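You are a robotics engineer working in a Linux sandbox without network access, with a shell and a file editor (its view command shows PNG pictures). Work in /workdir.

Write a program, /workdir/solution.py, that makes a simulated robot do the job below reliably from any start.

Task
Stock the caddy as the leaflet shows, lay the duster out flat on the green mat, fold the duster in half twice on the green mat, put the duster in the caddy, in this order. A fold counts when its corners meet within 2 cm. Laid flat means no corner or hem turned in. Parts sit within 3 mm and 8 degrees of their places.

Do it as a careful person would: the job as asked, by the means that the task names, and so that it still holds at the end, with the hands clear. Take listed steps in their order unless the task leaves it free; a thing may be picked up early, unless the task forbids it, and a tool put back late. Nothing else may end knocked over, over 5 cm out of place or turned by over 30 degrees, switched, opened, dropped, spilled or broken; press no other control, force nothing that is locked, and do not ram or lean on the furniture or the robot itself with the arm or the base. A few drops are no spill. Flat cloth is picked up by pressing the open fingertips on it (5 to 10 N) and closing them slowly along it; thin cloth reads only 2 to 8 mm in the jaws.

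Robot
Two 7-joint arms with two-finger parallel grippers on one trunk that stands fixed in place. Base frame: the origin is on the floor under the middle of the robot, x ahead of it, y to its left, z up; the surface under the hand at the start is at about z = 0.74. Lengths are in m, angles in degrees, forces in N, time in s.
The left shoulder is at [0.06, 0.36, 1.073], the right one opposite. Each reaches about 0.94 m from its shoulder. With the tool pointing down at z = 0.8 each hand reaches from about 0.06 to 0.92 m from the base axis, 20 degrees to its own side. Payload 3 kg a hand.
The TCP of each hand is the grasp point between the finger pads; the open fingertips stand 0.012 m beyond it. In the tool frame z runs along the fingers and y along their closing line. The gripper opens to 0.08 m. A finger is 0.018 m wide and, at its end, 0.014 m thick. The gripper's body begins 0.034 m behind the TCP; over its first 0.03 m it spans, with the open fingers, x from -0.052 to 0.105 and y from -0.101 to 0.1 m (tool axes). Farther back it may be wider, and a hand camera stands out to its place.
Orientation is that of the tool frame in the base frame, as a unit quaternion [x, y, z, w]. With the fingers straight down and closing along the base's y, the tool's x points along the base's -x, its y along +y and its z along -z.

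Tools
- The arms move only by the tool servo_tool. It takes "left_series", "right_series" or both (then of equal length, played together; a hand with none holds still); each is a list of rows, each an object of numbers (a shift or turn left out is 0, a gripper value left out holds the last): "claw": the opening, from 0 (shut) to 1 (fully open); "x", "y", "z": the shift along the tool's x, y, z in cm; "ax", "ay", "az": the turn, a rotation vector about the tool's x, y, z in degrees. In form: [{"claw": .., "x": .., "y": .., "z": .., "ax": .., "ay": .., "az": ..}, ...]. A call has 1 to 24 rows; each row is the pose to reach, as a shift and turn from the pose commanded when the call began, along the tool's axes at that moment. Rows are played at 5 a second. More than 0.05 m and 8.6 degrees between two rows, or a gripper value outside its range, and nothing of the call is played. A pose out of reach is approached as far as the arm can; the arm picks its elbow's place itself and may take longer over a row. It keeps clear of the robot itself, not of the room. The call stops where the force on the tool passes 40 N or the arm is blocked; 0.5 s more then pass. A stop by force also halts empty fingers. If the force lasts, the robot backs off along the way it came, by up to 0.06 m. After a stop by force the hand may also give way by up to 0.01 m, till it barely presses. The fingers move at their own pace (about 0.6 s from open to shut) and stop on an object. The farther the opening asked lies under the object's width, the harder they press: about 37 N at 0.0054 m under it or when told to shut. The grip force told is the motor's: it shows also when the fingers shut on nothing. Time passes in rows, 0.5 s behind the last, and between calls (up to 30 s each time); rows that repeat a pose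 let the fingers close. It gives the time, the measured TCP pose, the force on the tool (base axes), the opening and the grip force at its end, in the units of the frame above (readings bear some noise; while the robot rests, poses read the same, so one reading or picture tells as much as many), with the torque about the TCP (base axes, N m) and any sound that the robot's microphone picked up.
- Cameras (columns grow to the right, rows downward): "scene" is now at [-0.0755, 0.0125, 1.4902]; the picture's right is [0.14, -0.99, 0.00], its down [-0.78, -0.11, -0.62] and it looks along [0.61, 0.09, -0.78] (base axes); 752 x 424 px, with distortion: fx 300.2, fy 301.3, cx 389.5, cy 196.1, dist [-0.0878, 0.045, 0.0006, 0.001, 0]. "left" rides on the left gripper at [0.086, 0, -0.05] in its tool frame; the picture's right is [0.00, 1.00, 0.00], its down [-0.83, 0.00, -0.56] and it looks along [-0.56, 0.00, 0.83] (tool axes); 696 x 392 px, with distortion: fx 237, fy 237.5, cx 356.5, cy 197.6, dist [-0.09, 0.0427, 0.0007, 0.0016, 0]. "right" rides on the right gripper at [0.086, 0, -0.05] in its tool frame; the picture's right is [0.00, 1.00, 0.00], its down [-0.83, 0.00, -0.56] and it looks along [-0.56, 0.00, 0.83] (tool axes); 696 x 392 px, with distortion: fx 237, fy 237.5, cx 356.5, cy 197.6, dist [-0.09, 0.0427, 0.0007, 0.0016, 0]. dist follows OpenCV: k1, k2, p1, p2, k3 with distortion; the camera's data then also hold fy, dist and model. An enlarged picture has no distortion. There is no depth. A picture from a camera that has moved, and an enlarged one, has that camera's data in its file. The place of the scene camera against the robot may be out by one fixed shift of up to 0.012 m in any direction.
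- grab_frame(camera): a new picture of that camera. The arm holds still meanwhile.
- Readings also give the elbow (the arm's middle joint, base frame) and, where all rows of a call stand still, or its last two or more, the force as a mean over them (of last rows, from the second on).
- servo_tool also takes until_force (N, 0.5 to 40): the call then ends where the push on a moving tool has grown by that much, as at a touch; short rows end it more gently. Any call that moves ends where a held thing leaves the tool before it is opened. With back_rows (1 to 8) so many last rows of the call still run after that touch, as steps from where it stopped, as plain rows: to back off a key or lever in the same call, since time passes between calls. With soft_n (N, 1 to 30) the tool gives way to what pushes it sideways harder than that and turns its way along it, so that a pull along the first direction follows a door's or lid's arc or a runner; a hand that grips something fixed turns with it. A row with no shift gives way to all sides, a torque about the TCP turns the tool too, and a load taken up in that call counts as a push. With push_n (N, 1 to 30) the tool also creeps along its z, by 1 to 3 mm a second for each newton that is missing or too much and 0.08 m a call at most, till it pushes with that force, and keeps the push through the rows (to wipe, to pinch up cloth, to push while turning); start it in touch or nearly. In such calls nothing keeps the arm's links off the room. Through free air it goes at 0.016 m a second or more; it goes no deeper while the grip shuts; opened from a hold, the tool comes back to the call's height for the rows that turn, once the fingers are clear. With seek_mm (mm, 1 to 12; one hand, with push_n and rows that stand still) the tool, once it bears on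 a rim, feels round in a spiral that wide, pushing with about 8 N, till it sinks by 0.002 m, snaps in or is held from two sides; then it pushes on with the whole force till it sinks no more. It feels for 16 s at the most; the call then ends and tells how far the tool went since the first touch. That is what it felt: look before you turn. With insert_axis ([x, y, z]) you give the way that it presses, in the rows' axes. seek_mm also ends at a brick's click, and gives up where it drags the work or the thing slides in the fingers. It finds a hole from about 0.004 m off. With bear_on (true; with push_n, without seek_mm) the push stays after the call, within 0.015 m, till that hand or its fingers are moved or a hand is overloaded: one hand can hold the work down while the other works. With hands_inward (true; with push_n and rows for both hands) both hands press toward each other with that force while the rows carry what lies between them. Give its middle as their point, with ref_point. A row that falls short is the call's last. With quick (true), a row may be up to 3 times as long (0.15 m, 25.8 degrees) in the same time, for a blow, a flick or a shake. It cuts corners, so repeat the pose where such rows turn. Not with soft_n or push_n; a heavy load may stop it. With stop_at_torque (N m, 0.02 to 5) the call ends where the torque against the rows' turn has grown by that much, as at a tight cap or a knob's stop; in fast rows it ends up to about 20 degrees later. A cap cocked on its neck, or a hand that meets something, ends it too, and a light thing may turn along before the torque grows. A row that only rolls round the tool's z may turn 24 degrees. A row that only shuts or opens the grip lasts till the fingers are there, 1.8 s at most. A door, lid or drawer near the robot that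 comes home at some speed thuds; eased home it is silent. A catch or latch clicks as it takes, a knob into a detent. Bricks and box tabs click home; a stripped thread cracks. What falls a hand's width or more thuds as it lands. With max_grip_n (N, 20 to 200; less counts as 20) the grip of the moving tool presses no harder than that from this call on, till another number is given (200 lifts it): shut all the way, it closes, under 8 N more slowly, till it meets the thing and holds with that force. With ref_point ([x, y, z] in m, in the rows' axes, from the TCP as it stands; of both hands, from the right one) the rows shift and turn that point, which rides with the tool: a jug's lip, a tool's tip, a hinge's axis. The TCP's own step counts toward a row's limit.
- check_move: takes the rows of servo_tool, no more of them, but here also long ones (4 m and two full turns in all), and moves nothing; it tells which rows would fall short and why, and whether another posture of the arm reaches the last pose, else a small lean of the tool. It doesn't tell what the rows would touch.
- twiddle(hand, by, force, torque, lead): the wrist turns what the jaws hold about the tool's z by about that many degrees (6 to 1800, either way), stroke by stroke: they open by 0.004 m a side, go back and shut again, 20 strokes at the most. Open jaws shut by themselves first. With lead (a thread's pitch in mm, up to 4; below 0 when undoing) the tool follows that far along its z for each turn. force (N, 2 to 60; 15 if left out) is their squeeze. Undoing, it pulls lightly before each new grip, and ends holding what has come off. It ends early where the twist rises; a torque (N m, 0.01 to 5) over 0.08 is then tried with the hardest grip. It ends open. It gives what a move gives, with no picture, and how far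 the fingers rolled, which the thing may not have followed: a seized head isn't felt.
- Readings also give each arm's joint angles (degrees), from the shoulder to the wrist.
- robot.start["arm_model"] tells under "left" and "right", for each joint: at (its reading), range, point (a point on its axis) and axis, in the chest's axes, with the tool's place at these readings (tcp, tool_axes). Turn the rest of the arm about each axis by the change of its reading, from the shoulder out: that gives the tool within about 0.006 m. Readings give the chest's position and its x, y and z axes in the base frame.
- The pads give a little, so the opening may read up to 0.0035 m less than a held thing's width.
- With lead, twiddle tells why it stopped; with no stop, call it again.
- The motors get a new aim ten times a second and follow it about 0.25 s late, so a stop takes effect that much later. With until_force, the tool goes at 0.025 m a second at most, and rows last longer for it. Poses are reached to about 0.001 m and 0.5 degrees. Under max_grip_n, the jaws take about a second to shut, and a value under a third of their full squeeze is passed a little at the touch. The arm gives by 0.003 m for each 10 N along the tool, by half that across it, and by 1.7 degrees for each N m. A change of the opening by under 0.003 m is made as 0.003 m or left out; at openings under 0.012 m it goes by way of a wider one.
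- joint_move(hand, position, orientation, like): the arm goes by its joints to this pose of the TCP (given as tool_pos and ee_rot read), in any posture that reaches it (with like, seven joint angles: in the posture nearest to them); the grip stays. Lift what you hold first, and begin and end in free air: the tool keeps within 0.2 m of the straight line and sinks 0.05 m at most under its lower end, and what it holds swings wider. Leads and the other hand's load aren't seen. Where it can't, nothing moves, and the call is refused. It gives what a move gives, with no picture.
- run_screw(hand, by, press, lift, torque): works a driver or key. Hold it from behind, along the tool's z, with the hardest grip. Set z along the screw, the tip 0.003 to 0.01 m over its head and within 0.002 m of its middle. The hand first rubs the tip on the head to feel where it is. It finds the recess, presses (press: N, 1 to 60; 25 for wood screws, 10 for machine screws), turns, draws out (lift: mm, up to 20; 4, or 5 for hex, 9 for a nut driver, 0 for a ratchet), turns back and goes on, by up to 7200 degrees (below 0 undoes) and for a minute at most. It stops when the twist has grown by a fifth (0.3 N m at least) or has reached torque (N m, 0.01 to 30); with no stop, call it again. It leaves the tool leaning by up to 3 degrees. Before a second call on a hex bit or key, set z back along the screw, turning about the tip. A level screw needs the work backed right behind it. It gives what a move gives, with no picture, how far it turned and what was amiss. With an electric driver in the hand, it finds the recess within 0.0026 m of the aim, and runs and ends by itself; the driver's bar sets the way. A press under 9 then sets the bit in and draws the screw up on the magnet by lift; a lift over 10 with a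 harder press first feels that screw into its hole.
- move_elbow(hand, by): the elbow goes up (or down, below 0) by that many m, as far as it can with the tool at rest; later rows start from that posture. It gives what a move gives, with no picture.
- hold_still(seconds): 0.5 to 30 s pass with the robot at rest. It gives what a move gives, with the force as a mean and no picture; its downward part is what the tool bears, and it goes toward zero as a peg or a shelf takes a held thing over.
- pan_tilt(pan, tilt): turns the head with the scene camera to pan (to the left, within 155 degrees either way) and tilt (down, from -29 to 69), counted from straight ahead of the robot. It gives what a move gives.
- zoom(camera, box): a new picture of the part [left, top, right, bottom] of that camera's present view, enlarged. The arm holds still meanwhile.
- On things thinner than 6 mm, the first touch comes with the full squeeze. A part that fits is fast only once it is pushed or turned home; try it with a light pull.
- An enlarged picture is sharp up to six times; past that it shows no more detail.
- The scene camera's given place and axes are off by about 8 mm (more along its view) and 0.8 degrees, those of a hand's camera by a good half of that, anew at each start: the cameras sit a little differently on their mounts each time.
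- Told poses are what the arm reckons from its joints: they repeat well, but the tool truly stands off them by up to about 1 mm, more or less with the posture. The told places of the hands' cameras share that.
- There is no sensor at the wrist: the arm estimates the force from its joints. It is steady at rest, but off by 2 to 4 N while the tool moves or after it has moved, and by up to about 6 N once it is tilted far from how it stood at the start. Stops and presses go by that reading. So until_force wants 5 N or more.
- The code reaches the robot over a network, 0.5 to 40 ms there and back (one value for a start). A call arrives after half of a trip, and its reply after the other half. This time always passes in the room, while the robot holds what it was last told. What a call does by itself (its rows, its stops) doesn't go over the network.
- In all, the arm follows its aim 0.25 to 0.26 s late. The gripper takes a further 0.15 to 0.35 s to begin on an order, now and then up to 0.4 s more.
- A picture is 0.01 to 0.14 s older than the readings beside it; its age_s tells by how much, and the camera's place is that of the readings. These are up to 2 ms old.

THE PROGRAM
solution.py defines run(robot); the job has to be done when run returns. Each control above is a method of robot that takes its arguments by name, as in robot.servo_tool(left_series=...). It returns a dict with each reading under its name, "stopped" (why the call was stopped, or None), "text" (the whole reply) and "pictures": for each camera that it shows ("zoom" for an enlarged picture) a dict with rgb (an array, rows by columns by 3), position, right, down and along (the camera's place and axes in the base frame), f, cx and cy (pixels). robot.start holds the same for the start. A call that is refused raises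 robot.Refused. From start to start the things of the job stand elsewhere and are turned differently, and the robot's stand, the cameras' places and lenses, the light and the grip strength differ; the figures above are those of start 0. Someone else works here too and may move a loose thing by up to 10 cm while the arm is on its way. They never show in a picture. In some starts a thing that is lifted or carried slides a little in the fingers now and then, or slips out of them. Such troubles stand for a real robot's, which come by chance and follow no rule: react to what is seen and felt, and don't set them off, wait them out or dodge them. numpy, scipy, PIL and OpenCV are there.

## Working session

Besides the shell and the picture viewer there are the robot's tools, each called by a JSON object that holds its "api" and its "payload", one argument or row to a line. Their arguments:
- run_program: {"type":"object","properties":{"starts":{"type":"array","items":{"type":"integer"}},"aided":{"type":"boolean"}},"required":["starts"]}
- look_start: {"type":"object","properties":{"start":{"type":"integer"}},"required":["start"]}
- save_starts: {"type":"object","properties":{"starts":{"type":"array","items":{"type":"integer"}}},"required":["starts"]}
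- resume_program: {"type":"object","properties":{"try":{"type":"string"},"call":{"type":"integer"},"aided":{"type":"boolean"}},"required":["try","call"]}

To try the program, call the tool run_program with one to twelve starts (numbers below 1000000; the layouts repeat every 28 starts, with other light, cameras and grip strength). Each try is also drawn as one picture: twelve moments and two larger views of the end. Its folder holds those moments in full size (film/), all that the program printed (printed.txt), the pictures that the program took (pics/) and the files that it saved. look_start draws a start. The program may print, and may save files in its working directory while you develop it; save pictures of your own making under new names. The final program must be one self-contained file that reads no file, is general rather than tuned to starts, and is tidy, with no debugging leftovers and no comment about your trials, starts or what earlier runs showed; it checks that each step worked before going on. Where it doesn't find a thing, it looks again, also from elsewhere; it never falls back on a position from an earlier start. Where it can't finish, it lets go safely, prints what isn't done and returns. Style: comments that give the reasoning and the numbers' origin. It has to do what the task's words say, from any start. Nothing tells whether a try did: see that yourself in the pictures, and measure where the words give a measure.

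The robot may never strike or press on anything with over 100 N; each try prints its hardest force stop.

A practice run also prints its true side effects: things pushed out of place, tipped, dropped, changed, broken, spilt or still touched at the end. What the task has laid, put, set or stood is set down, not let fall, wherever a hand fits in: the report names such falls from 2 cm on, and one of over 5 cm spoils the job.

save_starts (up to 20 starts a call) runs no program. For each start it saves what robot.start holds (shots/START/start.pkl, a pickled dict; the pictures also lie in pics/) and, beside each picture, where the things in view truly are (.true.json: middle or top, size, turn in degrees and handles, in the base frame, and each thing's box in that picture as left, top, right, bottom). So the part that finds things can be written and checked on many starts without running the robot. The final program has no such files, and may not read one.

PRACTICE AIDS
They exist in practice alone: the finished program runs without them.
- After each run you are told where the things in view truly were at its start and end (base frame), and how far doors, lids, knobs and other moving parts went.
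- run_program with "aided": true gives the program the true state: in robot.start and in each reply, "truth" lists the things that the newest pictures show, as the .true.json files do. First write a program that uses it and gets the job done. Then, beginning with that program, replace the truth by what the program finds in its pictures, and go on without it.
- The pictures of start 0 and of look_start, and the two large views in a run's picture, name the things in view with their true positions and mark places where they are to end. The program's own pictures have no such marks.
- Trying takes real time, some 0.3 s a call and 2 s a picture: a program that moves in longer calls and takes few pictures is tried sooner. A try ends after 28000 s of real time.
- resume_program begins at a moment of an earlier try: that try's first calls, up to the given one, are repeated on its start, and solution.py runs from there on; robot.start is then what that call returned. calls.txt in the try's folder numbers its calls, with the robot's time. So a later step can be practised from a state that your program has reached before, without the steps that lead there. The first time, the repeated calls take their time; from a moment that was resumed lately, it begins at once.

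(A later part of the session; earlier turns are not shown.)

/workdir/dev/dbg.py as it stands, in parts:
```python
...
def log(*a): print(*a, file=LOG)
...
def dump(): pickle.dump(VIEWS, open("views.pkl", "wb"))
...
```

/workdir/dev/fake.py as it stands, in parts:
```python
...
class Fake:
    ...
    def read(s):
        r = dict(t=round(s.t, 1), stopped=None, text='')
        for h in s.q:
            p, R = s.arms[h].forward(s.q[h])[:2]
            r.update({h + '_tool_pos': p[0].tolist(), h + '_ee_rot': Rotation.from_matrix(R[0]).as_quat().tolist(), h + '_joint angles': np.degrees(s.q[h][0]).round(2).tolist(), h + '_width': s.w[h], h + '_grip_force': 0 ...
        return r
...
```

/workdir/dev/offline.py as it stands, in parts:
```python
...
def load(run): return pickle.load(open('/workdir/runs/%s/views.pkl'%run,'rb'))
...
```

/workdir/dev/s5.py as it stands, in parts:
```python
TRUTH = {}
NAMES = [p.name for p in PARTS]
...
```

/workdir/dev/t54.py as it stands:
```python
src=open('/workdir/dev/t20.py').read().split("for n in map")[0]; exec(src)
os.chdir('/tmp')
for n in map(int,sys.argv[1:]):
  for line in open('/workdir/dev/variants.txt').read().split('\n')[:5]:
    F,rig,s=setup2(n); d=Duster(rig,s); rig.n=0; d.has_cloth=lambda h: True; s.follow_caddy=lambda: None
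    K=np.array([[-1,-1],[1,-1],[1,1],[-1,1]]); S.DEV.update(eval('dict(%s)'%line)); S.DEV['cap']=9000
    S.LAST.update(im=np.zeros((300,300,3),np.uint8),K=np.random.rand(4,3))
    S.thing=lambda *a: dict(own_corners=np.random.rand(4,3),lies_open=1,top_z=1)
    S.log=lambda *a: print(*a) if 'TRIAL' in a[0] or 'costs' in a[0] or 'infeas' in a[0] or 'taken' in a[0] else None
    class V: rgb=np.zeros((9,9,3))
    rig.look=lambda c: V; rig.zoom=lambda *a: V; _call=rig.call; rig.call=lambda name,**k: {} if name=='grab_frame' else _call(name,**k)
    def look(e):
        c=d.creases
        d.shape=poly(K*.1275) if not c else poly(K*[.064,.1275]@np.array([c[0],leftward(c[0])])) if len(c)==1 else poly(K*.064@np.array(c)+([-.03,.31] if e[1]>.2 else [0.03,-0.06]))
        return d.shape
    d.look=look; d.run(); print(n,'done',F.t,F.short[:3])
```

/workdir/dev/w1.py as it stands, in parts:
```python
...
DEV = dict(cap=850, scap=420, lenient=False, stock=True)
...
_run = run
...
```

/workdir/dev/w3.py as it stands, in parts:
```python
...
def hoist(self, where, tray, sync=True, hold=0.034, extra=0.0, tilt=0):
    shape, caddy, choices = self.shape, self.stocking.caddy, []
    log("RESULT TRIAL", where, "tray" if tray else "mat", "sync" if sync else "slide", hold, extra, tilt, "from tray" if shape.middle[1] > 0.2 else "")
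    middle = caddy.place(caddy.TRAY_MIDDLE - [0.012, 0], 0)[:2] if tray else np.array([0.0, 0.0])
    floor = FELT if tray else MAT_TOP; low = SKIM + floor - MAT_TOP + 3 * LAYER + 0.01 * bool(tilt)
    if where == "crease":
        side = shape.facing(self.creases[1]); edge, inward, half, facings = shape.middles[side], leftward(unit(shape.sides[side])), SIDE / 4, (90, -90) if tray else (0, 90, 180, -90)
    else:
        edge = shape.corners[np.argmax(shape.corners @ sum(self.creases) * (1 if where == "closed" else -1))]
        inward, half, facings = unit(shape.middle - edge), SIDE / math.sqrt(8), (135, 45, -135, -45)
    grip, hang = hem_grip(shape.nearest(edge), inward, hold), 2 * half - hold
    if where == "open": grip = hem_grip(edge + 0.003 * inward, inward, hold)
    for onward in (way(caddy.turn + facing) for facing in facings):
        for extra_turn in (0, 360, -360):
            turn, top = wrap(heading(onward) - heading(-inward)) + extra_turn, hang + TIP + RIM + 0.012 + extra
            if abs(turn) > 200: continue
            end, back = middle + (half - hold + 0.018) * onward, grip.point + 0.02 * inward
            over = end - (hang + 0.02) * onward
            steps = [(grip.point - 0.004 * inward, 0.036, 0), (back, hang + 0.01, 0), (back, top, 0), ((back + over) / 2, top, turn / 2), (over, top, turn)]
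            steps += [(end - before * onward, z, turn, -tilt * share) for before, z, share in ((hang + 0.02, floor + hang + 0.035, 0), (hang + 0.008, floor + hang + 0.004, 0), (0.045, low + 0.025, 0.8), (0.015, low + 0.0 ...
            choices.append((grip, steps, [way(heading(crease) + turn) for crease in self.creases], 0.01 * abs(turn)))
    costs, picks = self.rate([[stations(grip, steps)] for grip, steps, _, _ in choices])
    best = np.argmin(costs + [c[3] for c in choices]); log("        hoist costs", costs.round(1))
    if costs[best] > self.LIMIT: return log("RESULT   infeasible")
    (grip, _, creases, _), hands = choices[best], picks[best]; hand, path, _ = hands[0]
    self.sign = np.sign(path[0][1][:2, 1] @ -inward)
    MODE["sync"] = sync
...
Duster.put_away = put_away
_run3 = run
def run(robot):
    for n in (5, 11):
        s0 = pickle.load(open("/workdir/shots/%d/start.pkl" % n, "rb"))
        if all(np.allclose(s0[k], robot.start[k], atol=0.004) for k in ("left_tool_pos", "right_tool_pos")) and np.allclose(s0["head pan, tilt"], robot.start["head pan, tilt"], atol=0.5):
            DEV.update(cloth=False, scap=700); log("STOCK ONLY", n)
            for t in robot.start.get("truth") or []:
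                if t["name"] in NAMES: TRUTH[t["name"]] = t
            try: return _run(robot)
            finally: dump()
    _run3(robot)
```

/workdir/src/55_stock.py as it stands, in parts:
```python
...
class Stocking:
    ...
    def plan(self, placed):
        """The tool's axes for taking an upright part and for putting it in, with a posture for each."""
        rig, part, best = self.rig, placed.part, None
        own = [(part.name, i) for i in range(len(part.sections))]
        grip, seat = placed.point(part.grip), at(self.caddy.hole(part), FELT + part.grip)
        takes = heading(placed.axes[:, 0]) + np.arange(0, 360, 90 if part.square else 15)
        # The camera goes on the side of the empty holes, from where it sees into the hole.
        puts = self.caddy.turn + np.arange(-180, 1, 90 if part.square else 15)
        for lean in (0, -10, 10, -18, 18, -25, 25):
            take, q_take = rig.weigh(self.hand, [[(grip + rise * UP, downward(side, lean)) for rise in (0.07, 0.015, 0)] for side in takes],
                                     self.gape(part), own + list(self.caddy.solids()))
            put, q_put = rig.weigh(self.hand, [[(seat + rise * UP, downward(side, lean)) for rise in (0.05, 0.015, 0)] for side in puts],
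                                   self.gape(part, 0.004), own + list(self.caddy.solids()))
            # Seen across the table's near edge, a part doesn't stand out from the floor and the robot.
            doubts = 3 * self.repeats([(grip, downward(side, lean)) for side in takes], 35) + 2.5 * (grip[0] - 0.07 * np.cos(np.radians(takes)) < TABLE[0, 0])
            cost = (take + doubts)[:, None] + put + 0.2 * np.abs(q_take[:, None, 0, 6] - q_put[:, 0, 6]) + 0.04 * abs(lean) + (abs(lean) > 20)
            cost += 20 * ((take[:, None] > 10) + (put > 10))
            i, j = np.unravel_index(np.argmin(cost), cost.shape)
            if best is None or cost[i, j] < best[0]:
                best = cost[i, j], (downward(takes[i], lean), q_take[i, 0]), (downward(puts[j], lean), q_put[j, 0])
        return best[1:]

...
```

```bash
cd /workdir; python3 - <<'E'
p='dev/w3.py'; s=open(p).read()
a=s.index("_run3 = run")
s=s[:a]+'''_run3 = run
def run(robot):
    truth = {t["name"]: t for t in robot.start.get("truth") or []}
    if any(t["centre"][0] < 0.3 and t["centre"][1] > 0.33 for n, t in truth.items() if n in NAMES):
        DEV.update(cloth=False, scap=700); log("STOCK ONLY")
        TRUTH.update({n: t for n, t in truth.items() if n in NAMES})
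        try: return _run(robot)
        finally: dump()
    _run3(robot)
'''
s=s.replace('''            end, back = middle + (half - hold + 0.018) * onward, grip.point + 0.02 * inward
''','''            end, back = middle + (half - hold + 0.018) * onward, grip.point + 0.02 * inward
            if tray and where != "crease": end = end + [0.012, 0] - 0.014 * onward
''')
open(p,'w').write(s)
T={'a':'[("crease",0),("open",0),("closed",0),("crease",1,dict(extra=.04))]',
'b':'[("open",0),("crease",0),("open",0,dict(sync=False)),("closed",1)]',
'c':'[("closed",0),("open",0,dict(tilt=25)),("crease",0),("open",1)]',
'd':'[("crease",1,dict(extra=.04))]',
'e':'[("open",1),("closed",0),("crease",0)]'}
L=['stock=False, cap=720, sync2=%s, trials=%s'%(i%2==0,T[k]) for i,k in enumerate('abcdeabcde')]
open('/workdir/dev/variants.txt','w').write('\n'.join(L)+'\n')
E
./mk.sh dev/dbg.py dev/k0.py dev/s5.py dev/w1.py dev/w2.py dev/w3.py; python3 dev/t54.py 1 14 2>&1 | tail -80 | paste -sd' ' | sed 's/RESULT TRIAL/\n/g; s/  */ /g'
python3 - <<'E'
import pickle,numpy as np
for n in range(28):
    s=pickle.load(open('/workdir/shots/%d/start.pkl'%n,'rb'))
    import json,glob
    T={t['name']:t for f in glob.glob('/workdir/shots/%d/pics/*.true.json'%n) for t in json.load(open(f))['things']}
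    P={k:t['centre'] for k,t in T.items() if any(w in k for w in ('polish','fret oil','wax','humid','slide','graphite'))}
    print(n,[(k[:5],c[:2]) for k,c in P.items() if c[0]<0.33], len(P), end=' | ')
E
```

```text
UNDEFINED top side
UNDEFINED top x
UNDEFINED top y
UNDEFINED top p
built 2603 lines; run

 crease mat sync 0.034 0.0 0 hoist costs [0. 0. 0. 0. 0.] 
 open mat sync 0.034 0.0 0 hoist costs [0.7 0.7 0.7 0.7 0.7] 
 closed mat sync 0.034 0.0 0 hoist costs [0. 0. 0. 0. 0.] 
 crease tray sync 0.034 0.04 0 hoist costs [0.8 0.8 0.8] 1 done 340.39999999999145 [] 
 open mat sync 0.034 0.0 0 hoist costs [0.7 0.7 0.7 0.7 0.7] 
 crease mat sync 0.034 0.0 0 hoist costs [0. 0. 0. 0. 0.] 
 open mat slide 0.034 0.0 0 hoist costs [0.7 0.7 0.7 0.7 0.7] 
 closed tray sync 0.034 0.0 0 hoist costs [ 0. 24.8 0. 12.9 16.9] 1 done 365.09999999999036 [] 
 closed mat sync 0.034 0.0 0 hoist costs [0. 0. 0. 0. 0.] 
 open mat sync 0.034 0.0 25 hoist costs [1.4 0.7 0.7 0.7 0.7] 
 crease mat sync 0.034 0.0 0 hoist costs [0. 0. 0. 0. 0.] 
 open tray sync 0.034 0.0 0 hoist costs [ 0.7 0.7 24.8 0.7 12.8] 1 done 371.89999999999 [] 
 crease tray sync 0.034 0.04 0 hoist costs [0.8 0.8 0.8] 1 done 204.09999999999755 [] 
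 open tray sync 0.034 0.0 0 hoist costs [ 0.7 0.7 24.8 0.7 12.8] 
 closed mat sync 0.034 0.0 0 from tray hoist costs [ 13.1 13.1 757. 13.1 13.1] RESULT infeasible 
 crease mat sync 0.034 0.0 0 from tray hoist costs [ 17.8 17.8 113.1 17.8 17.8] RESULT infeasible 1 done 231.89999999999628 [] 
 crease mat sync 0.034 0.0 0 hoist costs [0. 0. 0. 0. 0.] 
 open mat sync 0.034 0.0 0 hoist costs [0.7 0.7 0.7 0.7 0.7] 
 closed mat sync 0.034 0.0 0 hoist costs [0. 0. 0. 0. 0.] 
 crease tray sync 0.034 0.04 0 hoist costs [0.8 3.4 0.8] 14 done 343.5999999999912 [] 
 open mat sync 0.034 0.0 0 hoist costs [0.7 0.7 0.7 0.7 0.7] 
 crease mat sync 0.034 0.0 0 hoist costs [0. 0. 0. 0. 0.] 
 open mat slide 0.034 0.0 0 hoist costs [0.7 0.7 0.7 0.7 0.7] 
 closed tray sync 0.034 0.0 0 hoist costs [ 0. 24.8 0. 8.5 16.9] 14 done 376.4999999999897 [] 
 closed mat sync 0.034 0.0 0 hoist costs [0. 0. 0. 0. 0.] 
 open mat sync 0.034 0.0 25 hoist costs [0.7 0.7 0.7 0.7 0.7] 
 crease mat sync 0.034 0.0 0 hoist costs [0. 0. 0. 0. 0.] 
 open tray sync 0.034 0.0 0 hoist costs [ 0.7 0.7 24.8 0.7 8.5] 14 done 367.4999999999901 [] 
 crease tray sync 0.034 0.04 0 hoist costs [0.8 3.4 0.8] 14 done 201.49999999999767 [] 
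 open tray sync 0.034 0.0 0 hoist costs [ 0.7 0.7 24.8 0.7 8.5] 
 closed mat sync 0.034 0.0 0 from tray hoist costs [ 13.1 13.1 481.2 17.2 13.1] RESULT infeasible 
 crease mat sync 0.034 0.0 0 from tray hoist costs [17.8 17.8 17.8 17.8 17.8] RESULT infeasible 14 done 225.19999999999658 []
0 [('strin', [0.29, 0.421])] 6 | 1 [('brass', [0.287, 0.4])] 6 | 2 [('graph', [0.292, 0.54])] 6 | 3 [('brass', [0.293, 0.61])] 6 | 4 [] 6 | 5 [('strin', [0.275, 0.37])] 6 | 6 [] 6 | 7 [] 6 | 8 [('guita', [0.315, 0.508])] 6 | 9 [('graph', [0.325, 0.472]), ('brass', [0.285, 0.327])] 6 | 10 [('guita', [0.302, 0.507])] 6 | 11 [('fret ', [0.286, 0.496])] 6 | 12 [('brass', [0.292, 0.418]), ('strin', [0.301, 0.496])] 6 | 13 [('brass', [0.282, 0.498]), ('guita', [0.328, 0.604])] 6 | 14 [] 6 | 15 [] 6 | 16 [('fret ', [0.282, 0.37])] 6 | 17 [] 6 | 18 [] 6 | 19 [('brass', [0.295, 0.487]), ('strin', [0.291, 0.407])] 6 | 20 [('strin', [0.308, 0.571])] 6 | 21 [('strin', [0.29, 0.417]), ('guita', [0.3, 0.497])] 6 | 22 [('brass', [0.277, 0.425])] 6 | 23 [('graph', [0.289, 0.598]), ('brass', [0.329, 0.693])] 6 | 24 [('brass', [0.29, 0.57])] 6 | 25 [] 6 | 26 [('brass', [0.286, 0.468])] 6 | 27 [('graph', [0.285, 0.278])] 6 | 
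```

```bash
cd /workdir; python3 - <<'E'
p='dev/w3.py'; s=open(p).read()
s=s.replace('''any(t["centre"][0] < 0.3 and t["centre"][1] > 0.33 for n, t in truth.items() if n in NAMES)''','''any(t["centre"][0] < (0.28 if "wax" in n else 0.3) for n, t in truth.items() if n in NAMES[1:3])''')
open(p,'w').write(s)
p='src/55_stock.py'; s=open(p).read()
s=s.replace("+ 2.5 * (grip[0] - 0.07","+ 1.5 * (grip[0] - 0.07"); open(p,'w').write(s)
E
rm -rf ctr/*; ./mk.sh dev/dbg.py dev/k0.py dev/s5.py dev/w1.py dev/w2.py dev/w3.py; python3 dev/t52.py 7 2>&1 | tail -7 | cut -c1-200; rm -rf ctr/*
```

```text
UNDEFINED top side
UNDEFINED top x
UNDEFINED top y
UNDEFINED top p
built 2603 lines; run
7 done 177.59999999999886 []
True (array([0.075, 0.08 , 0.01 ]), np.False_) 198.19999999999797 []
True (array([ 0.094, -0.023,  0.01 ]), np.False_) 219.79999999999703 []
True (array([-0.006,  0.082,  0.002]), np.True_) 244.8999999999959 []
True (array([0.   , 0.08 , 0.005]), np.False_) 265.29999999999507 []
True (array([ 0.086, -0.023,  0.006]), np.False_) 289.399999999994 []
```

{"api": "run_program", "payload": {
  "starts": [70,76,38,49,40,36,31,57,71,53,61,67],
  "aided": true
}}

```text
start 70: the program ran to its end; ended at 783 s after 317 calls; force stops 0; side effects: none; picture: runs/084_start70/film.png
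truly, at the start (base frame, m): graphite tube middle [0.659, 0.592, 0.767], turned -173.0 degrees; brass slide middle [0.457, 0.623, 0.77], turned -165.0 degrees; fret oil bottle middle [0.52, 0.617, 0.777], turned 9.0 degrees; string wax stick middle [0.66, 0.635, 0.774], turned -116.0 degrees; guitar polish bottle middle [0.664, 0.446, 0.785], turned -166.0 degrees; soundhole humidifier middle [0.707, 0.603, 0.777], turned 29.0 degrees; duster middle [0.775, 0.093, 0.754], its own corners [[0.725, 0.155, 0.741], [0.673, 0.105, 0.752], [0.881, 0.059, 0.741], [0.804, 0.184, 0.742]], 36% lying open; green mat top [0.487, 0.167, 0.742], turned 90.0 degrees; caddy top [0.472, 0.473, 0.746], turned 90.0 degrees; caddy middle [0.497, 0.473, 0.755], turned -90.0 degrees; thumb nut middle [0.635, -0.21, 0.886], turned -90.0 degrees; burnt valve middle [0.635, -0.172, 0.829], turned -90.0 degrees; retainer bar middle [0.635, -0.21, 0.874], turned -90.0 degrees; pole piece middle [0.597, 0.794, 0.76], turned -90.0 degrees; pickup cover middle [0.467, 0.818, 0.751], turned -90.0 degrees; leaflet middle [0.841, 0.46, 0.873], turned -90.0 degrees
truly, at the end (base frame, m): graphite tube middle [0.659, 0.592, 0.767], turned -173.0 degrees; brass slide middle [0.457, 0.623, 0.77], turned -165.0 degrees; fret oil bottle middle [0.52, 0.617, 0.777], turned 9.0 degrees; string wax stick middle [0.66, 0.635, 0.774], turned -116.0 degrees; guitar polish bottle middle [0.664, 0.446, 0.785], turned -166.0 degrees; soundhole humidifier middle [0.707, 0.603, 0.777], turned 29.0 degrees; duster middle [0.523, 0.168, 0.744], its own corners [[0.403, 0.04, 0.755], [0.402, 0.283, 0.747], [0.653, 0.289, 0.743], [0.649, 0.063, 0.742]], 93% lying open; green mat top [0.487, 0.167, 0.742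], turned 90.0 degrees; caddy top [0.472, 0.473, 0.746], turned 90.0 degrees; pickup cover middle [0.467, 0.818, 0.751], turned -90.0 degrees; pole piece middle [0.597, 0.86, 0.76], turned -90.0 degrees; pole piece middle [0.597, 0.827, 0.76], turned -90.0 degrees; pole piece middle [0.597, 0.794, 0.76], turned -90.0 degrees; small pickup ring middle [0.537, -0.7, 0.757], turned 0.0 degrees; maple spacer middle [0.629, 0.968, 0.758], turned -90.0 degrees; pickup parts board middle [0.617, 0.968, 0.747], turned -90.0 degrees
stocking failed: skipped
Not done: the duster isn't folded and put away, because time cap.

start 76: the program ran to its end; ended at 705 s after 310 calls; force stops 3, the hardest at 40 N; side effects: none; picture: runs/084_start76/film.png
truly, at the start (base frame, m): graphite tube middle [0.635, 0.532, 0.767], turned 176.0 degrees; brass slide middle [0.371, 0.584, 0.77], turned 89.0 degrees; fret oil bottle middle [0.437, 0.58, 0.777], turned -27.0 degrees; string wax stick middle [0.308, 0.571, 0.774], turned 111.0 degrees; guitar polish bottle middle [0.531, 0.57, 0.785], turned 85.0 degrees; soundhole humidifier middle [0.644, 0.583, 0.777], turned 3.0 degrees; duster middle [0.72, 0.078, 0.755], its own corners [[0.651, 0.129, 0.744], [0.623, 0.054, 0.747], [0.816, 0.08, 0.742], [0.71, 0.166, 0.743]], 33% lying open; green mat top [0.437, 0.117, 0.742], turned 90.0 degrees; caddy top [0.422, 0.423, 0.746], turned 90.0 degrees; caddy middle [0.447, 0.423, 0.755], turned -90.0 degrees; thumb nut middle [0.585, -0.26, 0.886], turned -90.0 degrees; burnt valve middle [0.585, -0.222, 0.829], turned -90.0 degrees; retainer bar middle [0.585, -0.26, 0.874], turned -90.0 degrees; pole piece middle [0.547, 0.744, 0.76], turned -90.0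 degrees; pickup cover middle [0.417, 0.768, 0.751], turned -90.0 degrees; burnt valve middle [0.585, -0.298, 0.829], turned -90.0 degrees
truly, at the end (base frame, m): graphite tube middle [0.635, 0.532, 0.767], turned 176.0 degrees; brass slide middle [0.371, 0.584, 0.77], turned 89.0 degrees; fret oil bottle middle [0.437, 0.58, 0.777], turned -27.0 degrees; string wax stick middle [0.308, 0.571, 0.774], turned 111.0 degrees; guitar polish bottle middle [0.531, 0.57, 0.785], turned 85.0 degrees; soundhole humidifier middle [0.644, 0.583, 0.777], turned 3.0 degrees; duster middle [0.449, 0.43, 0.754], its own corners [[0.363, 0.371, 0.749], [0.389, 0.409, 0.747], [0.389, 0.405, 0.747], [0.364, 0.392, 0.755]], 28% lying open; green mat top [0.437, 0.117, 0.742], turned 90.0 degrees; caddy top [0.422, 0.423, 0.746], turned 90.0 degrees; pickup cover middle [0.417, 0.768, 0.751], turned -90.0 degrees; pole piece middle [0.547, 0.843, 0.76], turned -90.0 degrees; black coil middle [0.389, 1.068, 0.746], turned -90.0 degrees; pole piece middle [0.547, 0.81, 0.76], turned -90.0 degrees; small pickup ring middle [0.487, -0.75, 0.757], turned 0.0 degrees; cream coil middle [0.445, 1.068, 0.746], turned -90.0 degrees; bar magnet middle [0.524, 1.036, 0.758], turned -90.0 degrees
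stocking failed: skipped

start 38: the program ran to its end; ended at 478 s after 218 calls; force stops 0; side effects: none; picture: runs/084_start38/film.png
truly, at the start (base frame, m): graphite tube middle [0.618, 0.466, 0.767], turned -114.0 degrees; brass slide middle [0.364, 0.457, 0.77], turned 11.0 degrees; fret oil bottle middle [0.457, 0.462, 0.777], turned -93.0 degrees; string wax stick middle [0.633, 0.352, 0.774], turned 14.0 degrees; guitar polish bottle middle [0.302, 0.506, 0.785], turned -168.0 degrees; soundhole humidifier middle [0.649, 0.514, 0.777], turned 153.0 degrees; duster middle [0.734, -0.03, 0.753], its own corners [[0.704, 0.029, 0.741], [0.636, -0.014, 0.742], [0.817, -0.059, 0.744], [0.785, 0.049, 0.742]], 34% lying open; green mat top [0.437, 0.017, 0.742], turned 90.0 degrees; caddy top [0.422, 0.323, 0.746], turned 90.0 degrees; caddy middle [0.447, 0.323, 0.755], turned -90.0 degrees; pole piece middle [0.547, 0.644, 0.76], turned -90.0 degrees; pickup cover middle [0.417, 0.668, 0.751], turned -90.0 degrees; pole piece middle [0.597, 0.644, 0.76], turned -90.0 degrees; pole piece middle [0.547, 0.677, 0.76], turned -90.0 degrees; burnt valve middle [0.585, -0.322, 0.829], turned -90.0 degrees; thumb nut middle [0.585, -0.36, 0.886], turned -90.0 degrees
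truly, at the end (base frame, m): graphite tube middle [0.618, 0.466, 0.767], turned -114.0 degrees; brass slide middle [0.364, 0.457, 0.77], turned 11.0 degrees; fret oil bottle middle [0.457, 0.462, 0.777], turned -93.0 degrees; string wax stick middle [0.633, 0.352, 0.774], turned 14.0 degrees; guitar polish bottle middle [0.302, 0.506, 0.785], turned -168.0 degrees; soundhole humidifier middle [0.649, 0.514, 0.777], turned 153.0 degrees; duster middle [0.409, 0.317, 0.759], its own corners [[0.345, 0.282, 0.756], [0.364, 0.297, 0.747], [0.354, 0.288, 0.75], [0.356, 0.262, 0.748]], 20% lying open; green mat top [0.437, 0.017, 0.742], turned 90.0 degrees; caddy top [0.422, 0.323, 0.746], turned 90.0 degrees; small pickup ring middle [0.487, -0.85, 0.757], turned 0.0 degrees; bar magnet middle [0.524, 0.936, 0.758], turned -90.0 degrees; parts board middle [0.567, -0.85, 0.749], turned -90.0 degrees; maple spacer middle [0.579, 0.818, 0.758], turned -90.0 degrees; base plate middle [0.589, 0.936, 0.762], turned -90.0 degrees; pickup parts board middle [0.567, 0.818, 0.747], turned -90.0 degrees; pickup cover middle [0.417, 0.668, 0.751], turned -90.0 degrees
stocking failed: skipped

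start 49: the program ran to its end; ended at 740 s after 327 calls; force stops 2, the hardest at 40 N; side effects: none; picture: runs/084_start49/film.png
truly, at the start (base frame, m): graphite tube middle [0.583, 0.461, 0.767], turned -41.0 degrees; brass slide middle [0.358, 0.474, 0.77], turned 109.0 degrees; fret oil bottle middle [0.439, 0.465, 0.777], turned -105.0 degrees; string wax stick middle [0.29, 0.417, 0.774], turned 95.0 degrees; guitar polish bottle middle [0.3, 0.497, 0.785], turned -55.0 degrees; soundhole humidifier middle [0.625, 0.501, 0.777], turned 28.0 degrees; duster middle [0.706, -0.032, 0.754], its own corners [[0.644, -0.019, 0.741], [0.621, -0.082, 0.75], [0.787, 0.004, 0.741], [0.707, 0.07, 0.742]], 33% lying open; green mat top [0.437, 0.017, 0.742], turned 90.0 degrees; caddy top [0.422, 0.323, 0.746], turned 90.0 degrees; caddy middle [0.447, 0.323, 0.755], turned -90.0 degrees; burnt valve middle [0.585, -0.322, 0.829], turned -90.0 degrees; thumb nut middle [0.585, -0.36, 0.886], turned -90.0 degrees; retainer bar middle [0.585, -0.36, 0.874], turned -90.0 degrees; pole piece middle [0.547, 0.644, 0.76], turned -90.0 degrees; pickup cover middle [0.417, 0.668, 0.751], turned -90.0 degrees; leaflet middle [0.791, 0.31, 0.873], turned -90.0 degrees
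truly, at the end (base frame, m): graphite tube middle [0.583, 0.461, 0.767], turned -41.0 degrees; brass slide middle [0.358, 0.474, 0.77], turned 109.0 degrees; fret oil bottle middle [0.439, 0.465, 0.777], turned -105.0 degrees; string wax stick middle [0.29, 0.417, 0.774], turned 95.0 degrees; soundhole humidifier middle [0.625, 0.501, 0.777], turned 28.0 degrees; duster middle [0.418, 0.014, 0.751], its own corners [[0.261, -0.034, 0.748], [0.446, -0.061, 0.761], [0.548, 0.123, 0.752], [0.44, -0.021, 0.755]], 40% lying open; green mat top [0.437, 0.017, 0.742], turned 90.0 degrees; caddy top [0.422, 0.323, 0.746], turned 90.0 degrees; small pickup ring middle [0.487, -0.85, 0.757], turned 0.0 degrees; bar magnet middle [0.524, 0.936, 0.758], turned -90.0 degrees; parts board middle [0.567, -0.85, 0.749], turned -90.0 degrees; maple spacer middle [0.579, 0.818, 0.758], turned -90.0 degrees; base plate middle [0.589, 0.936, 0.762], turned -90.0 degrees; pickup parts board middle [0.567, 0.818, 0.747], turned -90.0 degrees; pickup cover middle [0.417, 0.668, 0.751], turned -90.0 degrees; maple spacer middle [0.613, 0.818, 0.758], turned -90.0 degrees
stocking failed: skipped
Not done: the duster isn't folded and put away, because time cap.

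start 40: the program ran to its end; ended at 657 s after 296 calls; force stops 0; side effects: none; picture: runs/084_start40/film.png
truly, at the start (base frame, m): graphite tube middle [0.382, 0.463, 0.767], turned -84.0 degrees; brass slide middle [0.292, 0.418, 0.77], turned -107.0 degrees; fret oil bottle middle [0.605, 0.471, 0.777], turned -103.0 degrees; string wax stick middle [0.301, 0.496, 0.774], turned -53.0 degrees; guitar polish bottle middle [0.624, 0.351, 0.785], turned 0.0 degrees; soundhole humidifier middle [0.518, 0.475, 0.777], turned -34.0 degrees; duster middle [0.724, -0.028, 0.756], its own corners [[0.668, 0.055, 0.741], [0.635, -0.015, 0.758], [0.813, -0.08, 0.741], [0.763, 0.043, 0.741]], 28% lying open; green mat top [0.437, 0.017, 0.742], turned 90.0 degrees; caddy top [0.422, 0.323, 0.746], turned 90.0 degrees; burnt valve middle [0.585, -0.322, 0.829], turned -90.0 degrees; thumb nut middle [0.585, -0.36, 0.886], turned -90.0 degrees; caddy middle [0.447, 0.323, 0.755], turned -90.0 degrees; retainer bar middle [0.585, -0.36, 0.874], turned -90.0 degrees; burnt valve middle [0.585, -0.398, 0.829], turned -90.0 degrees; amplifier chassis middle [0.62, -0.36, 0.815], turned -90.0 degrees; pickup cover middle [0.417, 0.668, 0.751], turned -90.0 degrees
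truly, at the end (base frame, m): graphite tube middle [0.382, 0.463, 0.767], turned -84.0 degrees; brass slide middle [0.292, 0.418, 0.77], turned -107.0 degrees; fret oil bottle middle [0.605, 0.471, 0.777], turned -103.0 degrees; string wax stick middle [0.301, 0.496, 0.774], turned -53.0 degrees; guitar polish bottle middle [0.624, 0.351, 0.785], turned 0.0 degrees; soundhole humidifier middle [0.518, 0.475, 0.777], turned -34.0 degrees; duster middle [0.408, 0.329, 0.751], its own corners [[0.334, 0.285, 0.747], [0.353, 0.261, 0.75], [0.357, 0.269, 0.75], [0.344, 0.292, 0.762]], 27% lying open; green mat top [0.437, 0.017, 0.742], turned 90.0 degrees; caddy top [0.422, 0.323, 0.746], turned 90.0 degrees; small pickup ring middle [0.487, -0.85, 0.757], turned 0.0 degrees; bar magnet middle [0.524, 0.936, 0.758], turned -90.0 degrees; parts board middle [0.567, -0.85, 0.749], turned -90.0 degrees; maple spacer middle [0.579, 0.818, 0.758], turned -90.0 degrees; base plate middle [0.589, 0.936, 0.762], turned -90.0 degrees; pickup parts board middle [0.567, 0.818, 0.747], turned -90.0 degrees; pickup cover middle [0.417, 0.668, 0.751], turned -90.0 degrees
stocking failed: skipped

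start 36: the program ran to its end; ended at 772 s after 324 calls; force stops 1, the hardest at 40 N; side effects: none; picture: runs/084_start36/film.png
truly, at the start (base frame, m): graphite tube middle [0.351, 0.453, 0.767], turned 12.0 degrees; brass slide middle [0.376, 0.491, 0.77], turned -85.0 degrees; fret oil bottle middle [0.456, 0.49, 0.777], turned -96.0 degrees; string wax stick middle [0.606, 0.347, 0.774], turned 132.0 degrees; guitar polish bottle middle [0.315, 0.508, 0.785], turned 4.0 degrees; soundhole humidifier middle [0.547, 0.494, 0.777], turned 149.0 degrees; duster middle [0.753, -0.038, 0.756], its own corners [[0.696, 0.028, 0.741], [0.669, -0.048, 0.744], [0.854, -0.053, 0.741], [0.805, 0.043, 0.748]], 29% lying open; green mat top [0.437, 0.017, 0.742], turned 90.0 degrees; caddy top [0.422, 0.323, 0.746], turned 90.0 degrees; pickup cover middle [0.417, 0.668, 0.751], turned -90.0 degrees; pole piece middle [0.547, 0.644, 0.76], turned -90.0 degrees; caddy middle [0.447, 0.323, 0.755], turned -90.0 degrees; pole piece middle [0.547, 0.677, 0.76], turned -90.0 degrees; pole piece middle [0.597, 0.644, 0.76], turned -90.0 degrees; pole piece middle [0.547, 0.71, 0.76], turned -90.0 degrees; pole piece middle [0.597, 0.677, 0.76], turned -90.0 degrees
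truly, at the end (base frame, m): graphite tube middle [0.351, 0.453, 0.767], turned 12.0 degrees; brass slide middle [0.376, 0.491, 0.77], turned -85.0 degrees; fret oil bottle middle [0.456, 0.49, 0.777], turned -96.0 degrees; string wax stick middle [0.606, 0.347, 0.774], turned 132.0 degrees; guitar polish bottle middle [0.315, 0.508, 0.785], turned 4.0 degrees; soundhole humidifier middle [0.547, 0.494, 0.777], turned 149.0 degrees; duster middle [0.436, -0.016, 0.747], its own corners [[0.324, 0.016, 0.744], [0.398, -0.019, 0.749], [0.604, -0.077, 0.752], [0.477, 0.124, 0.743]], 61% lying open; green mat top [0.437, 0.017, 0.742], turned 90.0 degrees; caddy top [0.422, 0.323, 0.746], turned 90.0 degrees; black coil middle [0.389, 0.968, 0.746], turned -90.0 degrees; small pickup ring middle [0.487, -0.85, 0.757], turned 0.0 degrees; cream coil middle [0.445, 0.968, 0.746], turned -90.0 degrees; bar magnet middle [0.524, 0.936, 0.758], turned -90.0 degrees; parts board middle [0.567, -0.85, 0.749], turned -90.0 degrees; maple spacer middle [0.579, 0.818, 0.758], turned -90.0 degrees; base plate middle [0.589, 0.936, 0.762], turned -90.0 degrees
stocking failed: skipped
Not done: the duster isn't folded and put away, because time cap.

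start 31: the program ran to its end; ended at 924 s after 405 calls; force stops 2, the hardest at 40 N; side effects: none; picture: runs/084_start31/film.png
truly, at the start (base frame, m): graphite tube middle [0.574, 0.564, 0.767], turned 92.0 degrees; brass slide middle [0.293, 0.61, 0.77], turned -137.0 degrees; fret oil bottle middle [0.657, 0.544, 0.777], turned 169.0 degrees; string wax stick middle [0.637, 0.613, 0.774], turned -113.0 degrees; guitar polish bottle middle [0.628, 0.478, 0.785], turned -66.0 degrees; soundhole humidifier middle [0.492, 0.576, 0.777], turned 9.0 degrees; duster middle [0.708, 0.075, 0.754], its own corners [[0.655, 0.1, 0.741], [0.63, 0.028, 0.741], [0.818, 0.053, 0.741], [0.767, 0.169, 0.743]], 32% lying open; green mat top [0.437, 0.117, 0.742], turned 90.0 degrees; caddy top [0.422, 0.423, 0.746], turned 90.0 degrees; caddy middle [0.447, 0.423, 0.755], turned -90.0 degrees; thumb nut middle [0.585, -0.26, 0.886], turned -90.0 degrees; burnt valve middle [0.585, -0.222, 0.829], turned -90.0 degrees; retainer bar middle [0.585, -0.26, 0.874], turned -90.0 degrees; burnt valve middle [0.585, -0.298, 0.829], turned -90.0 degrees; pickup cover middle [0.417, 0.768, 0.751], turned -90.0 degrees
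truly, at the end (base frame, m): graphite tube middle [0.574, 0.564, 0.767], turned 92.0 degrees; brass slide middle [0.293, 0.61, 0.77], turned -137.0 degrees; fret oil bottle middle [0.657, 0.544, 0.777], turned 169.0 degrees; string wax stick middle [0.637, 0.613, 0.774], turned -113.0 degrees; guitar polish bottle middle [0.628, 0.478, 0.785], turned -66.0 degrees; soundhole humidifier middle [0.492, 0.576, 0.777], turned 9.0 degrees; duster middle [0.444, 0.126, 0.746], its own corners [[0.391, 0.17, 0.744], [0.391, 0.167, 0.744], [0.366, 0.044, 0.743], [0.375, 0.048, 0.749]], 37% lying open; green mat top [0.437, 0.117, 0.742], turned 90.0 degrees; caddy top [0.422, 0.423, 0.746], turned 90.0 degrees; pickup cover middle [0.417, 0.768, 0.751], turned -90.0 degrees; black coil middle [0.389, 1.068, 0.746], turned -90.0 degrees; small pickup ring middle [0.487, -0.75, 0.757], turned 0.0 degrees; maple spacer middle [0.579, 0.918, 0.758], turned -90.0 degrees; pickup parts board middle [0.567, 0.918, 0.747], turned -90.0 degrees; maple spacer middle [0.613, 0.918, 0.758], turned -90.0 degrees; parts board middle [0.567, -0.75, 0.749], turned -90.0 degrees
stocking failed: skipped

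start 57: the program ran to its end; ended at 736 s after 308 calls; force stops 0; side effects: none; picture: runs/084_start57/film.png
truly, at the start (base frame, m): graphite tube middle [0.34, 0.468, 0.767], turned 81.0 degrees; brass slide middle [0.287, 0.4, 0.77], turned -102.0 degrees; fret oil bottle middle [0.529, 0.477, 0.777], turned -50.0 degrees; string wax stick middle [0.43, 0.481, 0.774], turned 30.0 degrees; guitar polish bottle middle [0.617, 0.39, 0.785], turned 44.0 degrees; soundhole humidifier middle [0.582, 0.494, 0.777], turned -107.0 degrees; duster middle [0.75, -0.026, 0.756], its own corners [[0.706, 0.028, 0.741], [0.672, -0.032, 0.746], [0.851, -0.085, 0.741], [0.789, 0.06, 0.743]], 31% lying open; green mat top [0.437, 0.017, 0.742], turned 90.0 degrees; caddy top [0.422, 0.323, 0.746], turned 90.0 degrees; caddy middle [0.447, 0.323, 0.755], turned -90.0 degrees; leaflet middle [0.786, 0.305, 0.873], turned -88.0 degrees; pole piece middle [0.547, 0.644, 0.76], turned -90.0 degrees; burnt valve middle [0.585, -0.322, 0.829], turned -90.0 degrees; thumb nut middle [0.585, -0.36, 0.886], turned -90.0 degrees; pole piece middle [0.597, 0.644, 0.76], turned -90.0 degrees; retainer bar middle [0.585, -0.36, 0.874], turned -90.0 degrees
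truly, at the end (base frame, m): graphite tube middle [0.34, 0.468, 0.767], turned 81.0 degrees; brass slide middle [0.287, 0.4, 0.77], turned -102.0 degrees; fret oil bottle middle [0.529, 0.477, 0.777], turned -50.0 degrees; string wax stick middle [0.43, 0.481, 0.774], turned 30.0 degrees; guitar polish bottle middle [0.617, 0.39, 0.785], turned 44.0 degrees; soundhole humidifier middle [0.582, 0.494, 0.777], turned -107.0 degrees; duster middle [0.359, 0.064, 0.752], its own corners [[0.441, 0.057, 0.743], [0.413, 0.022, 0.772], [0.394, -0.022, 0.743], [0.435, 0.025, 0.745]], 31% lying open; green mat top [0.437, 0.017, 0.742], turned 90.0 degrees; caddy top [0.422, 0.323, 0.746], turned 90.0 degrees; small pickup ring middle [0.487, -0.85, 0.757], turned 0.0 degrees; bar magnet middle [0.524, 0.936, 0.758], turned -90.0 degrees; parts board middle [0.567, -0.85, 0.749], turned -90.0 degrees; maple spacer middle [0.579, 0.818, 0.758], turned -90.0 degrees; base plate middle [0.589, 0.936, 0.762], turned -90.0 degrees; pickup parts board middle [0.567, 0.818, 0.747], turned -90.0 degrees; pickup cover middle [0.417, 0.668, 0.751], turned -90.0 degrees
stocking failed: skipped
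Not done: the duster isn't folded and put away, because time cap.

start 71: the program ran to its end; ended at 755 s after 313 calls; force stops 0; side effects: none; picture: runs/084_start71/film.png
truly, at the start (base frame, m): graphite tube middle [0.339, 0.555, 0.767], turned -62.0 degrees; brass slide middle [0.554, 0.638, 0.77], turned 101.0 degrees; fret oil bottle middle [0.416, 0.612, 0.777], turned -14.0 degrees; string wax stick middle [0.702, 0.551, 0.774], turned 74.0 degrees; guitar polish bottle middle [0.604, 0.636, 0.785], turned 71.0 degrees; soundhole humidifier middle [0.681, 0.452, 0.777], turned 178.0 degrees; duster middle [0.795, 0.123, 0.756], its own corners [[0.753, 0.192, 0.741], [0.712, 0.139, 0.75], [0.892, 0.085, 0.741], [0.846, 0.201, 0.744]], 30% lying open; green mat top [0.487, 0.167, 0.742], turned 90.0 degrees; caddy top [0.472, 0.473, 0.746], turned 90.0 degrees; caddy middle [0.497, 0.473, 0.755], turned -90.0 degrees; thumb nut middle [0.635, -0.21, 0.886], turned -90.0 degrees; burnt valve middle [0.635, -0.172, 0.829], turned -90.0 degrees; retainer bar middle [0.635, -0.21, 0.874], turned -90.0 degrees; pickup cover middle [0.467, 0.818, 0.751], turned -90.0 degrees; burnt valve middle [0.635, -0.248, 0.829], turned -90.0 degrees; pole piece middle [0.597, 0.794, 0.76], turned -90.0 degrees
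truly, at the end (base frame, m): graphite tube middle [0.339, 0.555, 0.767], turned -62.0 degrees; brass slide middle [0.554, 0.638, 0.77], turned 101.0 degrees; fret oil bottle middle [0.416, 0.612, 0.777], turned -14.0 degrees; string wax stick middle [0.702, 0.551, 0.774], turned 74.0 degrees; guitar polish bottle middle [0.604, 0.636, 0.785], turned 71.0 degrees; soundhole humidifier middle [0.681, 0.452, 0.777], turned 178.0 degrees; duster middle [0.513, 0.183, 0.753], its own corners [[0.473, 0.252, 0.743], [0.468, 0.073, 0.743], [0.465, 0.109, 0.75], [0.544, 0.251, 0.743]], 41% lying open; green mat top [0.487, 0.167, 0.742], turned 90.0 degrees; caddy top [0.472, 0.473, 0.746], turned 90.0 degrees; pickup cover middle [0.467, 0.818, 0.751], turned -90.0 degrees; small pickup ring middle [0.537, -0.7, 0.757], turned 0.0 degrees; maple spacer middle [0.629, 0.968, 0.758], turned -90.0 degrees; pickup parts board middle [0.617, 0.968, 0.747], turned -90.0 degrees; maple spacer middle [0.663, 0.968, 0.758], turned -90.0 degrees; parts board middle [0.617, -0.7, 0.749], turned -90.0 degrees
stocking failed: skipped
Not done: the duster isn't folded and put away, because time cap.

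start 53: the program ran to its end; ended at 669 s after 313 calls; force stops 0; side effects: none; picture: runs/084_start53/film.png
truly, at the start (base frame, m): graphite tube middle [0.387, 0.483, 0.767], turned -80.0 degrees; brass slide middle [0.332, 0.478, 0.77], turned 40.0 degrees; fret oil bottle middle [0.544, 0.475, 0.777], turned -146.0 degrees; string wax stick middle [0.611, 0.428, 0.774], turned 25.0 degrees; guitar polish bottle middle [0.636, 0.369, 0.785], turned -26.0 degrees; soundhole humidifier middle [0.6, 0.495, 0.777], turned 33.0 degrees; duster middle [0.719, -0.046, 0.755], its own corners [[0.638, -0.018, 0.741], [0.631, -0.098, 0.749], [0.791, -0.014, 0.742], [0.722, 0.047, 0.743]], 30% lying open; green mat top [0.437, 0.017, 0.742], turned 90.0 degrees; caddy top [0.422, 0.323, 0.746], turned 90.0 degrees; caddy middle [0.447, 0.323, 0.755], turned -90.0 degrees; leaflet middle [0.78, 0.299, 0.873], turned -91.0 degrees; pole piece middle [0.547, 0.644, 0.76], turned -90.0 degrees; pole piece middle [0.597, 0.644, 0.76], turned -90.0 degrees; pole piece middle [0.547, 0.677, 0.76], turned -90.0 degrees; pickup cover middle [0.417, 0.668, 0.751], turned -90.0 degrees; burnt valve middle [0.585, -0.322, 0.829], turned -90.0 degrees
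truly, at the end (base frame, m): graphite tube middle [0.387, 0.483, 0.767], turned -80.0 degrees; brass slide middle [0.332, 0.478, 0.77], turned 40.0 degrees; fret oil bottle middle [0.544, 0.475, 0.777], turned -146.0 degrees; string wax stick middle [0.611, 0.428, 0.774], turned 25.0 degrees; guitar polish bottle middle [0.636, 0.369, 0.785], turned -26.0 degrees; soundhole humidifier middle [0.6, 0.495, 0.777], turned 33.0 degrees; duster middle [0.433, 0.028, 0.752], its own corners [[0.358, -0.042, 0.756], [0.393, 0.065, 0.743], [0.388, 0.024, 0.744], [0.37, -0.029, 0.747]], 30% lying open; green mat top [0.437, 0.017, 0.742], turned 90.0 degrees; caddy top [0.422, 0.323, 0.746], turned 90.0 degrees; small pickup ring middle [0.487, -0.85, 0.757], turned 0.0 degrees; bar magnet middle [0.524, 0.936, 0.758], turned -90.0 degrees; parts board middle [0.567, -0.85, 0.749], turned -90.0 degrees; maple spacer middle [0.579, 0.818, 0.758], turned -90.0 degrees; base plate middle [0.589, 0.936, 0.762], turned -90.0 degrees; pickup parts board middle [0.567, 0.818, 0.747], turned -90.0 degrees; pickup cover middle [0.417, 0.668, 0.751], turned -90.0 degrees
stocking failed: skipped

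start 61: the program ran to its end; ended at 252 s after 158 calls; force stops 0; side effects: none; picture: runs/084_start61/film.png
truly, at the start (base frame, m): graphite tube middle [0.637, 0.48, 0.767], turned -71.0 degrees; brass slide middle [0.49, 0.474, 0.77], turned -140.0 degrees; fret oil bottle middle [0.626, 0.355, 0.777], turned 111.0 degrees; string wax stick middle [0.275, 0.37, 0.774], turned 50.0 degrees; guitar polish bottle middle [0.411, 0.468, 0.785], turned -171.0 degrees; soundhole humidifier middle [0.637, 0.427, 0.777], turned -179.0 degrees; duster middle [0.684, -0.017, 0.754], its own corners [[0.626, 0.032, 0.741], [0.588, -0.039, 0.751], [0.789, -0.014, 0.741], [0.694, 0.076, 0.743]], 34% lying open; green mat top [0.437, 0.017, 0.742], turned 90.0 degrees; caddy top [0.422, 0.323, 0.746], turned 90.0 degrees; pickup cover middle [0.417, 0.668, 0.751], turned -90.0 degrees; black coil middle [0.389, 0.968, 0.746], turned -90.0 degrees; pole piece middle [0.547, 0.743, 0.76], turned -90.0 degrees; pole piece middle [0.547, 0.71, 0.76], turned -90.0 degrees; pole piece middle [0.547, 0.677, 0.76], turned -90.0 degrees; burnt valve middle [0.585, -0.322, 0.829], turned -90.0 degrees; pole piece middle [0.547, 0.644, 0.76], turned -90.0 degrees
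truly, at the end (base frame, m): graphite tube middle [0.55, 0.232, 0.773], turned 7.0 degrees; brass slide middle [0.55, 0.263, 0.776], turned -155.0 degrees; fret oil bottle middle [0.55, 0.363, 0.783], turned 171.0 degrees; string wax stick middle [0.55, 0.329, 0.78], turned 125.0 degrees; guitar polish bottle middle [0.55, 0.405, 0.791], turned 174.0 degrees; soundhole humidifier middle [0.55, 0.299, 0.783], turned -90.0 degrees; duster middle [0.684, -0.017, 0.754], its own corners [[0.626, 0.032, 0.741], [0.588, -0.039, 0.751], [0.789, -0.014, 0.741], [0.694, 0.076, 0.743]], 34% lying open; green mat top [0.437, 0.017, 0.742], turned 90.0 degrees; caddy top [0.425, 0.323, 0.746], turned 90.0 degrees; small pickup ring middle [0.487, -0.85, 0.757], turned 0.0 degrees; bar magnet middle [0.524, 0.936, 0.758], turned -90.0 degrees; parts board middle [0.567, -0.85, 0.749], turned -90.0 degrees; maple spacer middle [0.579, 0.818, 0.758], turned -90.0 degrees; base plate middle [0.589, 0.936, 0.762], turned -90.0 degrees; pickup parts board middle [0.567, 0.818, 0.747], turned -90.0 degrees; pickup cover middle [0.417, 0.668, 0.751], turned -90.0 degrees

start 67: the program ran to its end; ended at 250 s after 157 calls; force stops 0; side effects: none; picture: runs/084_start67/film.png
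truly, at the start (base frame, m): graphite tube middle [0.457, 0.592, 0.767], turned 80.0 degrees; brass slide middle [0.348, 0.562, 0.77], turned -138.0 degrees; fret oil bottle middle [0.286, 0.496, 0.777], turned 31.0 degrees; string wax stick middle [0.522, 0.576, 0.774], turned 78.0 degrees; guitar polish bottle middle [0.612, 0.502, 0.785], turned 2.0 degrees; soundhole humidifier middle [0.592, 0.591, 0.777], turned 84.0 degrees; duster middle [0.734, 0.07, 0.756], its own corners [[0.685, 0.096, 0.741], [0.635, 0.05, 0.753], [0.829, 0.048, 0.743], [0.755, 0.165, 0.742]], 34% lying open; green mat top [0.437, 0.117, 0.742], turned 90.0 degrees; caddy top [0.422, 0.423, 0.746], turned 90.0 degrees; thumb nut middle [0.585, -0.26, 0.886], turned -90.0 degrees; burnt valve middle [0.585, -0.222, 0.829], turned -90.0 degrees; retainer bar middle [0.585, -0.26, 0.874], turned -90.0 degrees; burnt valve middle [0.585, -0.298, 0.829], turned -90.0 degrees; pickup cover middle [0.417, 0.768, 0.751], turned -90.0 degrees
truly, at the end (base frame, m): graphite tube middle [0.547, 0.332, 0.773], turned 61.0 degrees; brass slide middle [0.547, 0.364, 0.776], turned -168.0 degrees; fret oil bottle middle [0.546, 0.463, 0.783], turned -179.0 degrees; string wax stick middle [0.547, 0.431, 0.78], turned -131.0 degrees; guitar polish bottle middle [0.547, 0.504, 0.791], turned 2.0 degrees; soundhole humidifier middle [0.548, 0.399, 0.783], turned -91.0 degrees; duster middle [0.734, 0.07, 0.756], its own corners [[0.685, 0.096, 0.741], [0.635, 0.05, 0.753], [0.829, 0.048, 0.743], [0.755, 0.165, 0.742]], 34% lying open; green mat top [0.437, 0.117, 0.742], turned 90.0 degrees; caddy top [0.422, 0.423, 0.746], turned 90.0 degrees; pickup cover middle [0.417, 0.768, 0.751],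 turned -90.0 degrees; small pickup ring middle [0.487, -0.75, 0.757], turned 0.0 degrees; bar magnet middle [0.524, 1.036, 0.758], turned -90.0 degrees; maple spacer middle [0.579, 0.918, 0.758], turned -90.0 degrees; pickup parts board middle [0.567, 0.918, 0.747], turned -90.0 degrees; maple spacer middle [0.613, 0.918, 0.758], turned -90.0 degrees; parts board middle [0.567, -0.75, 0.749], turned -90.0 degrees
```

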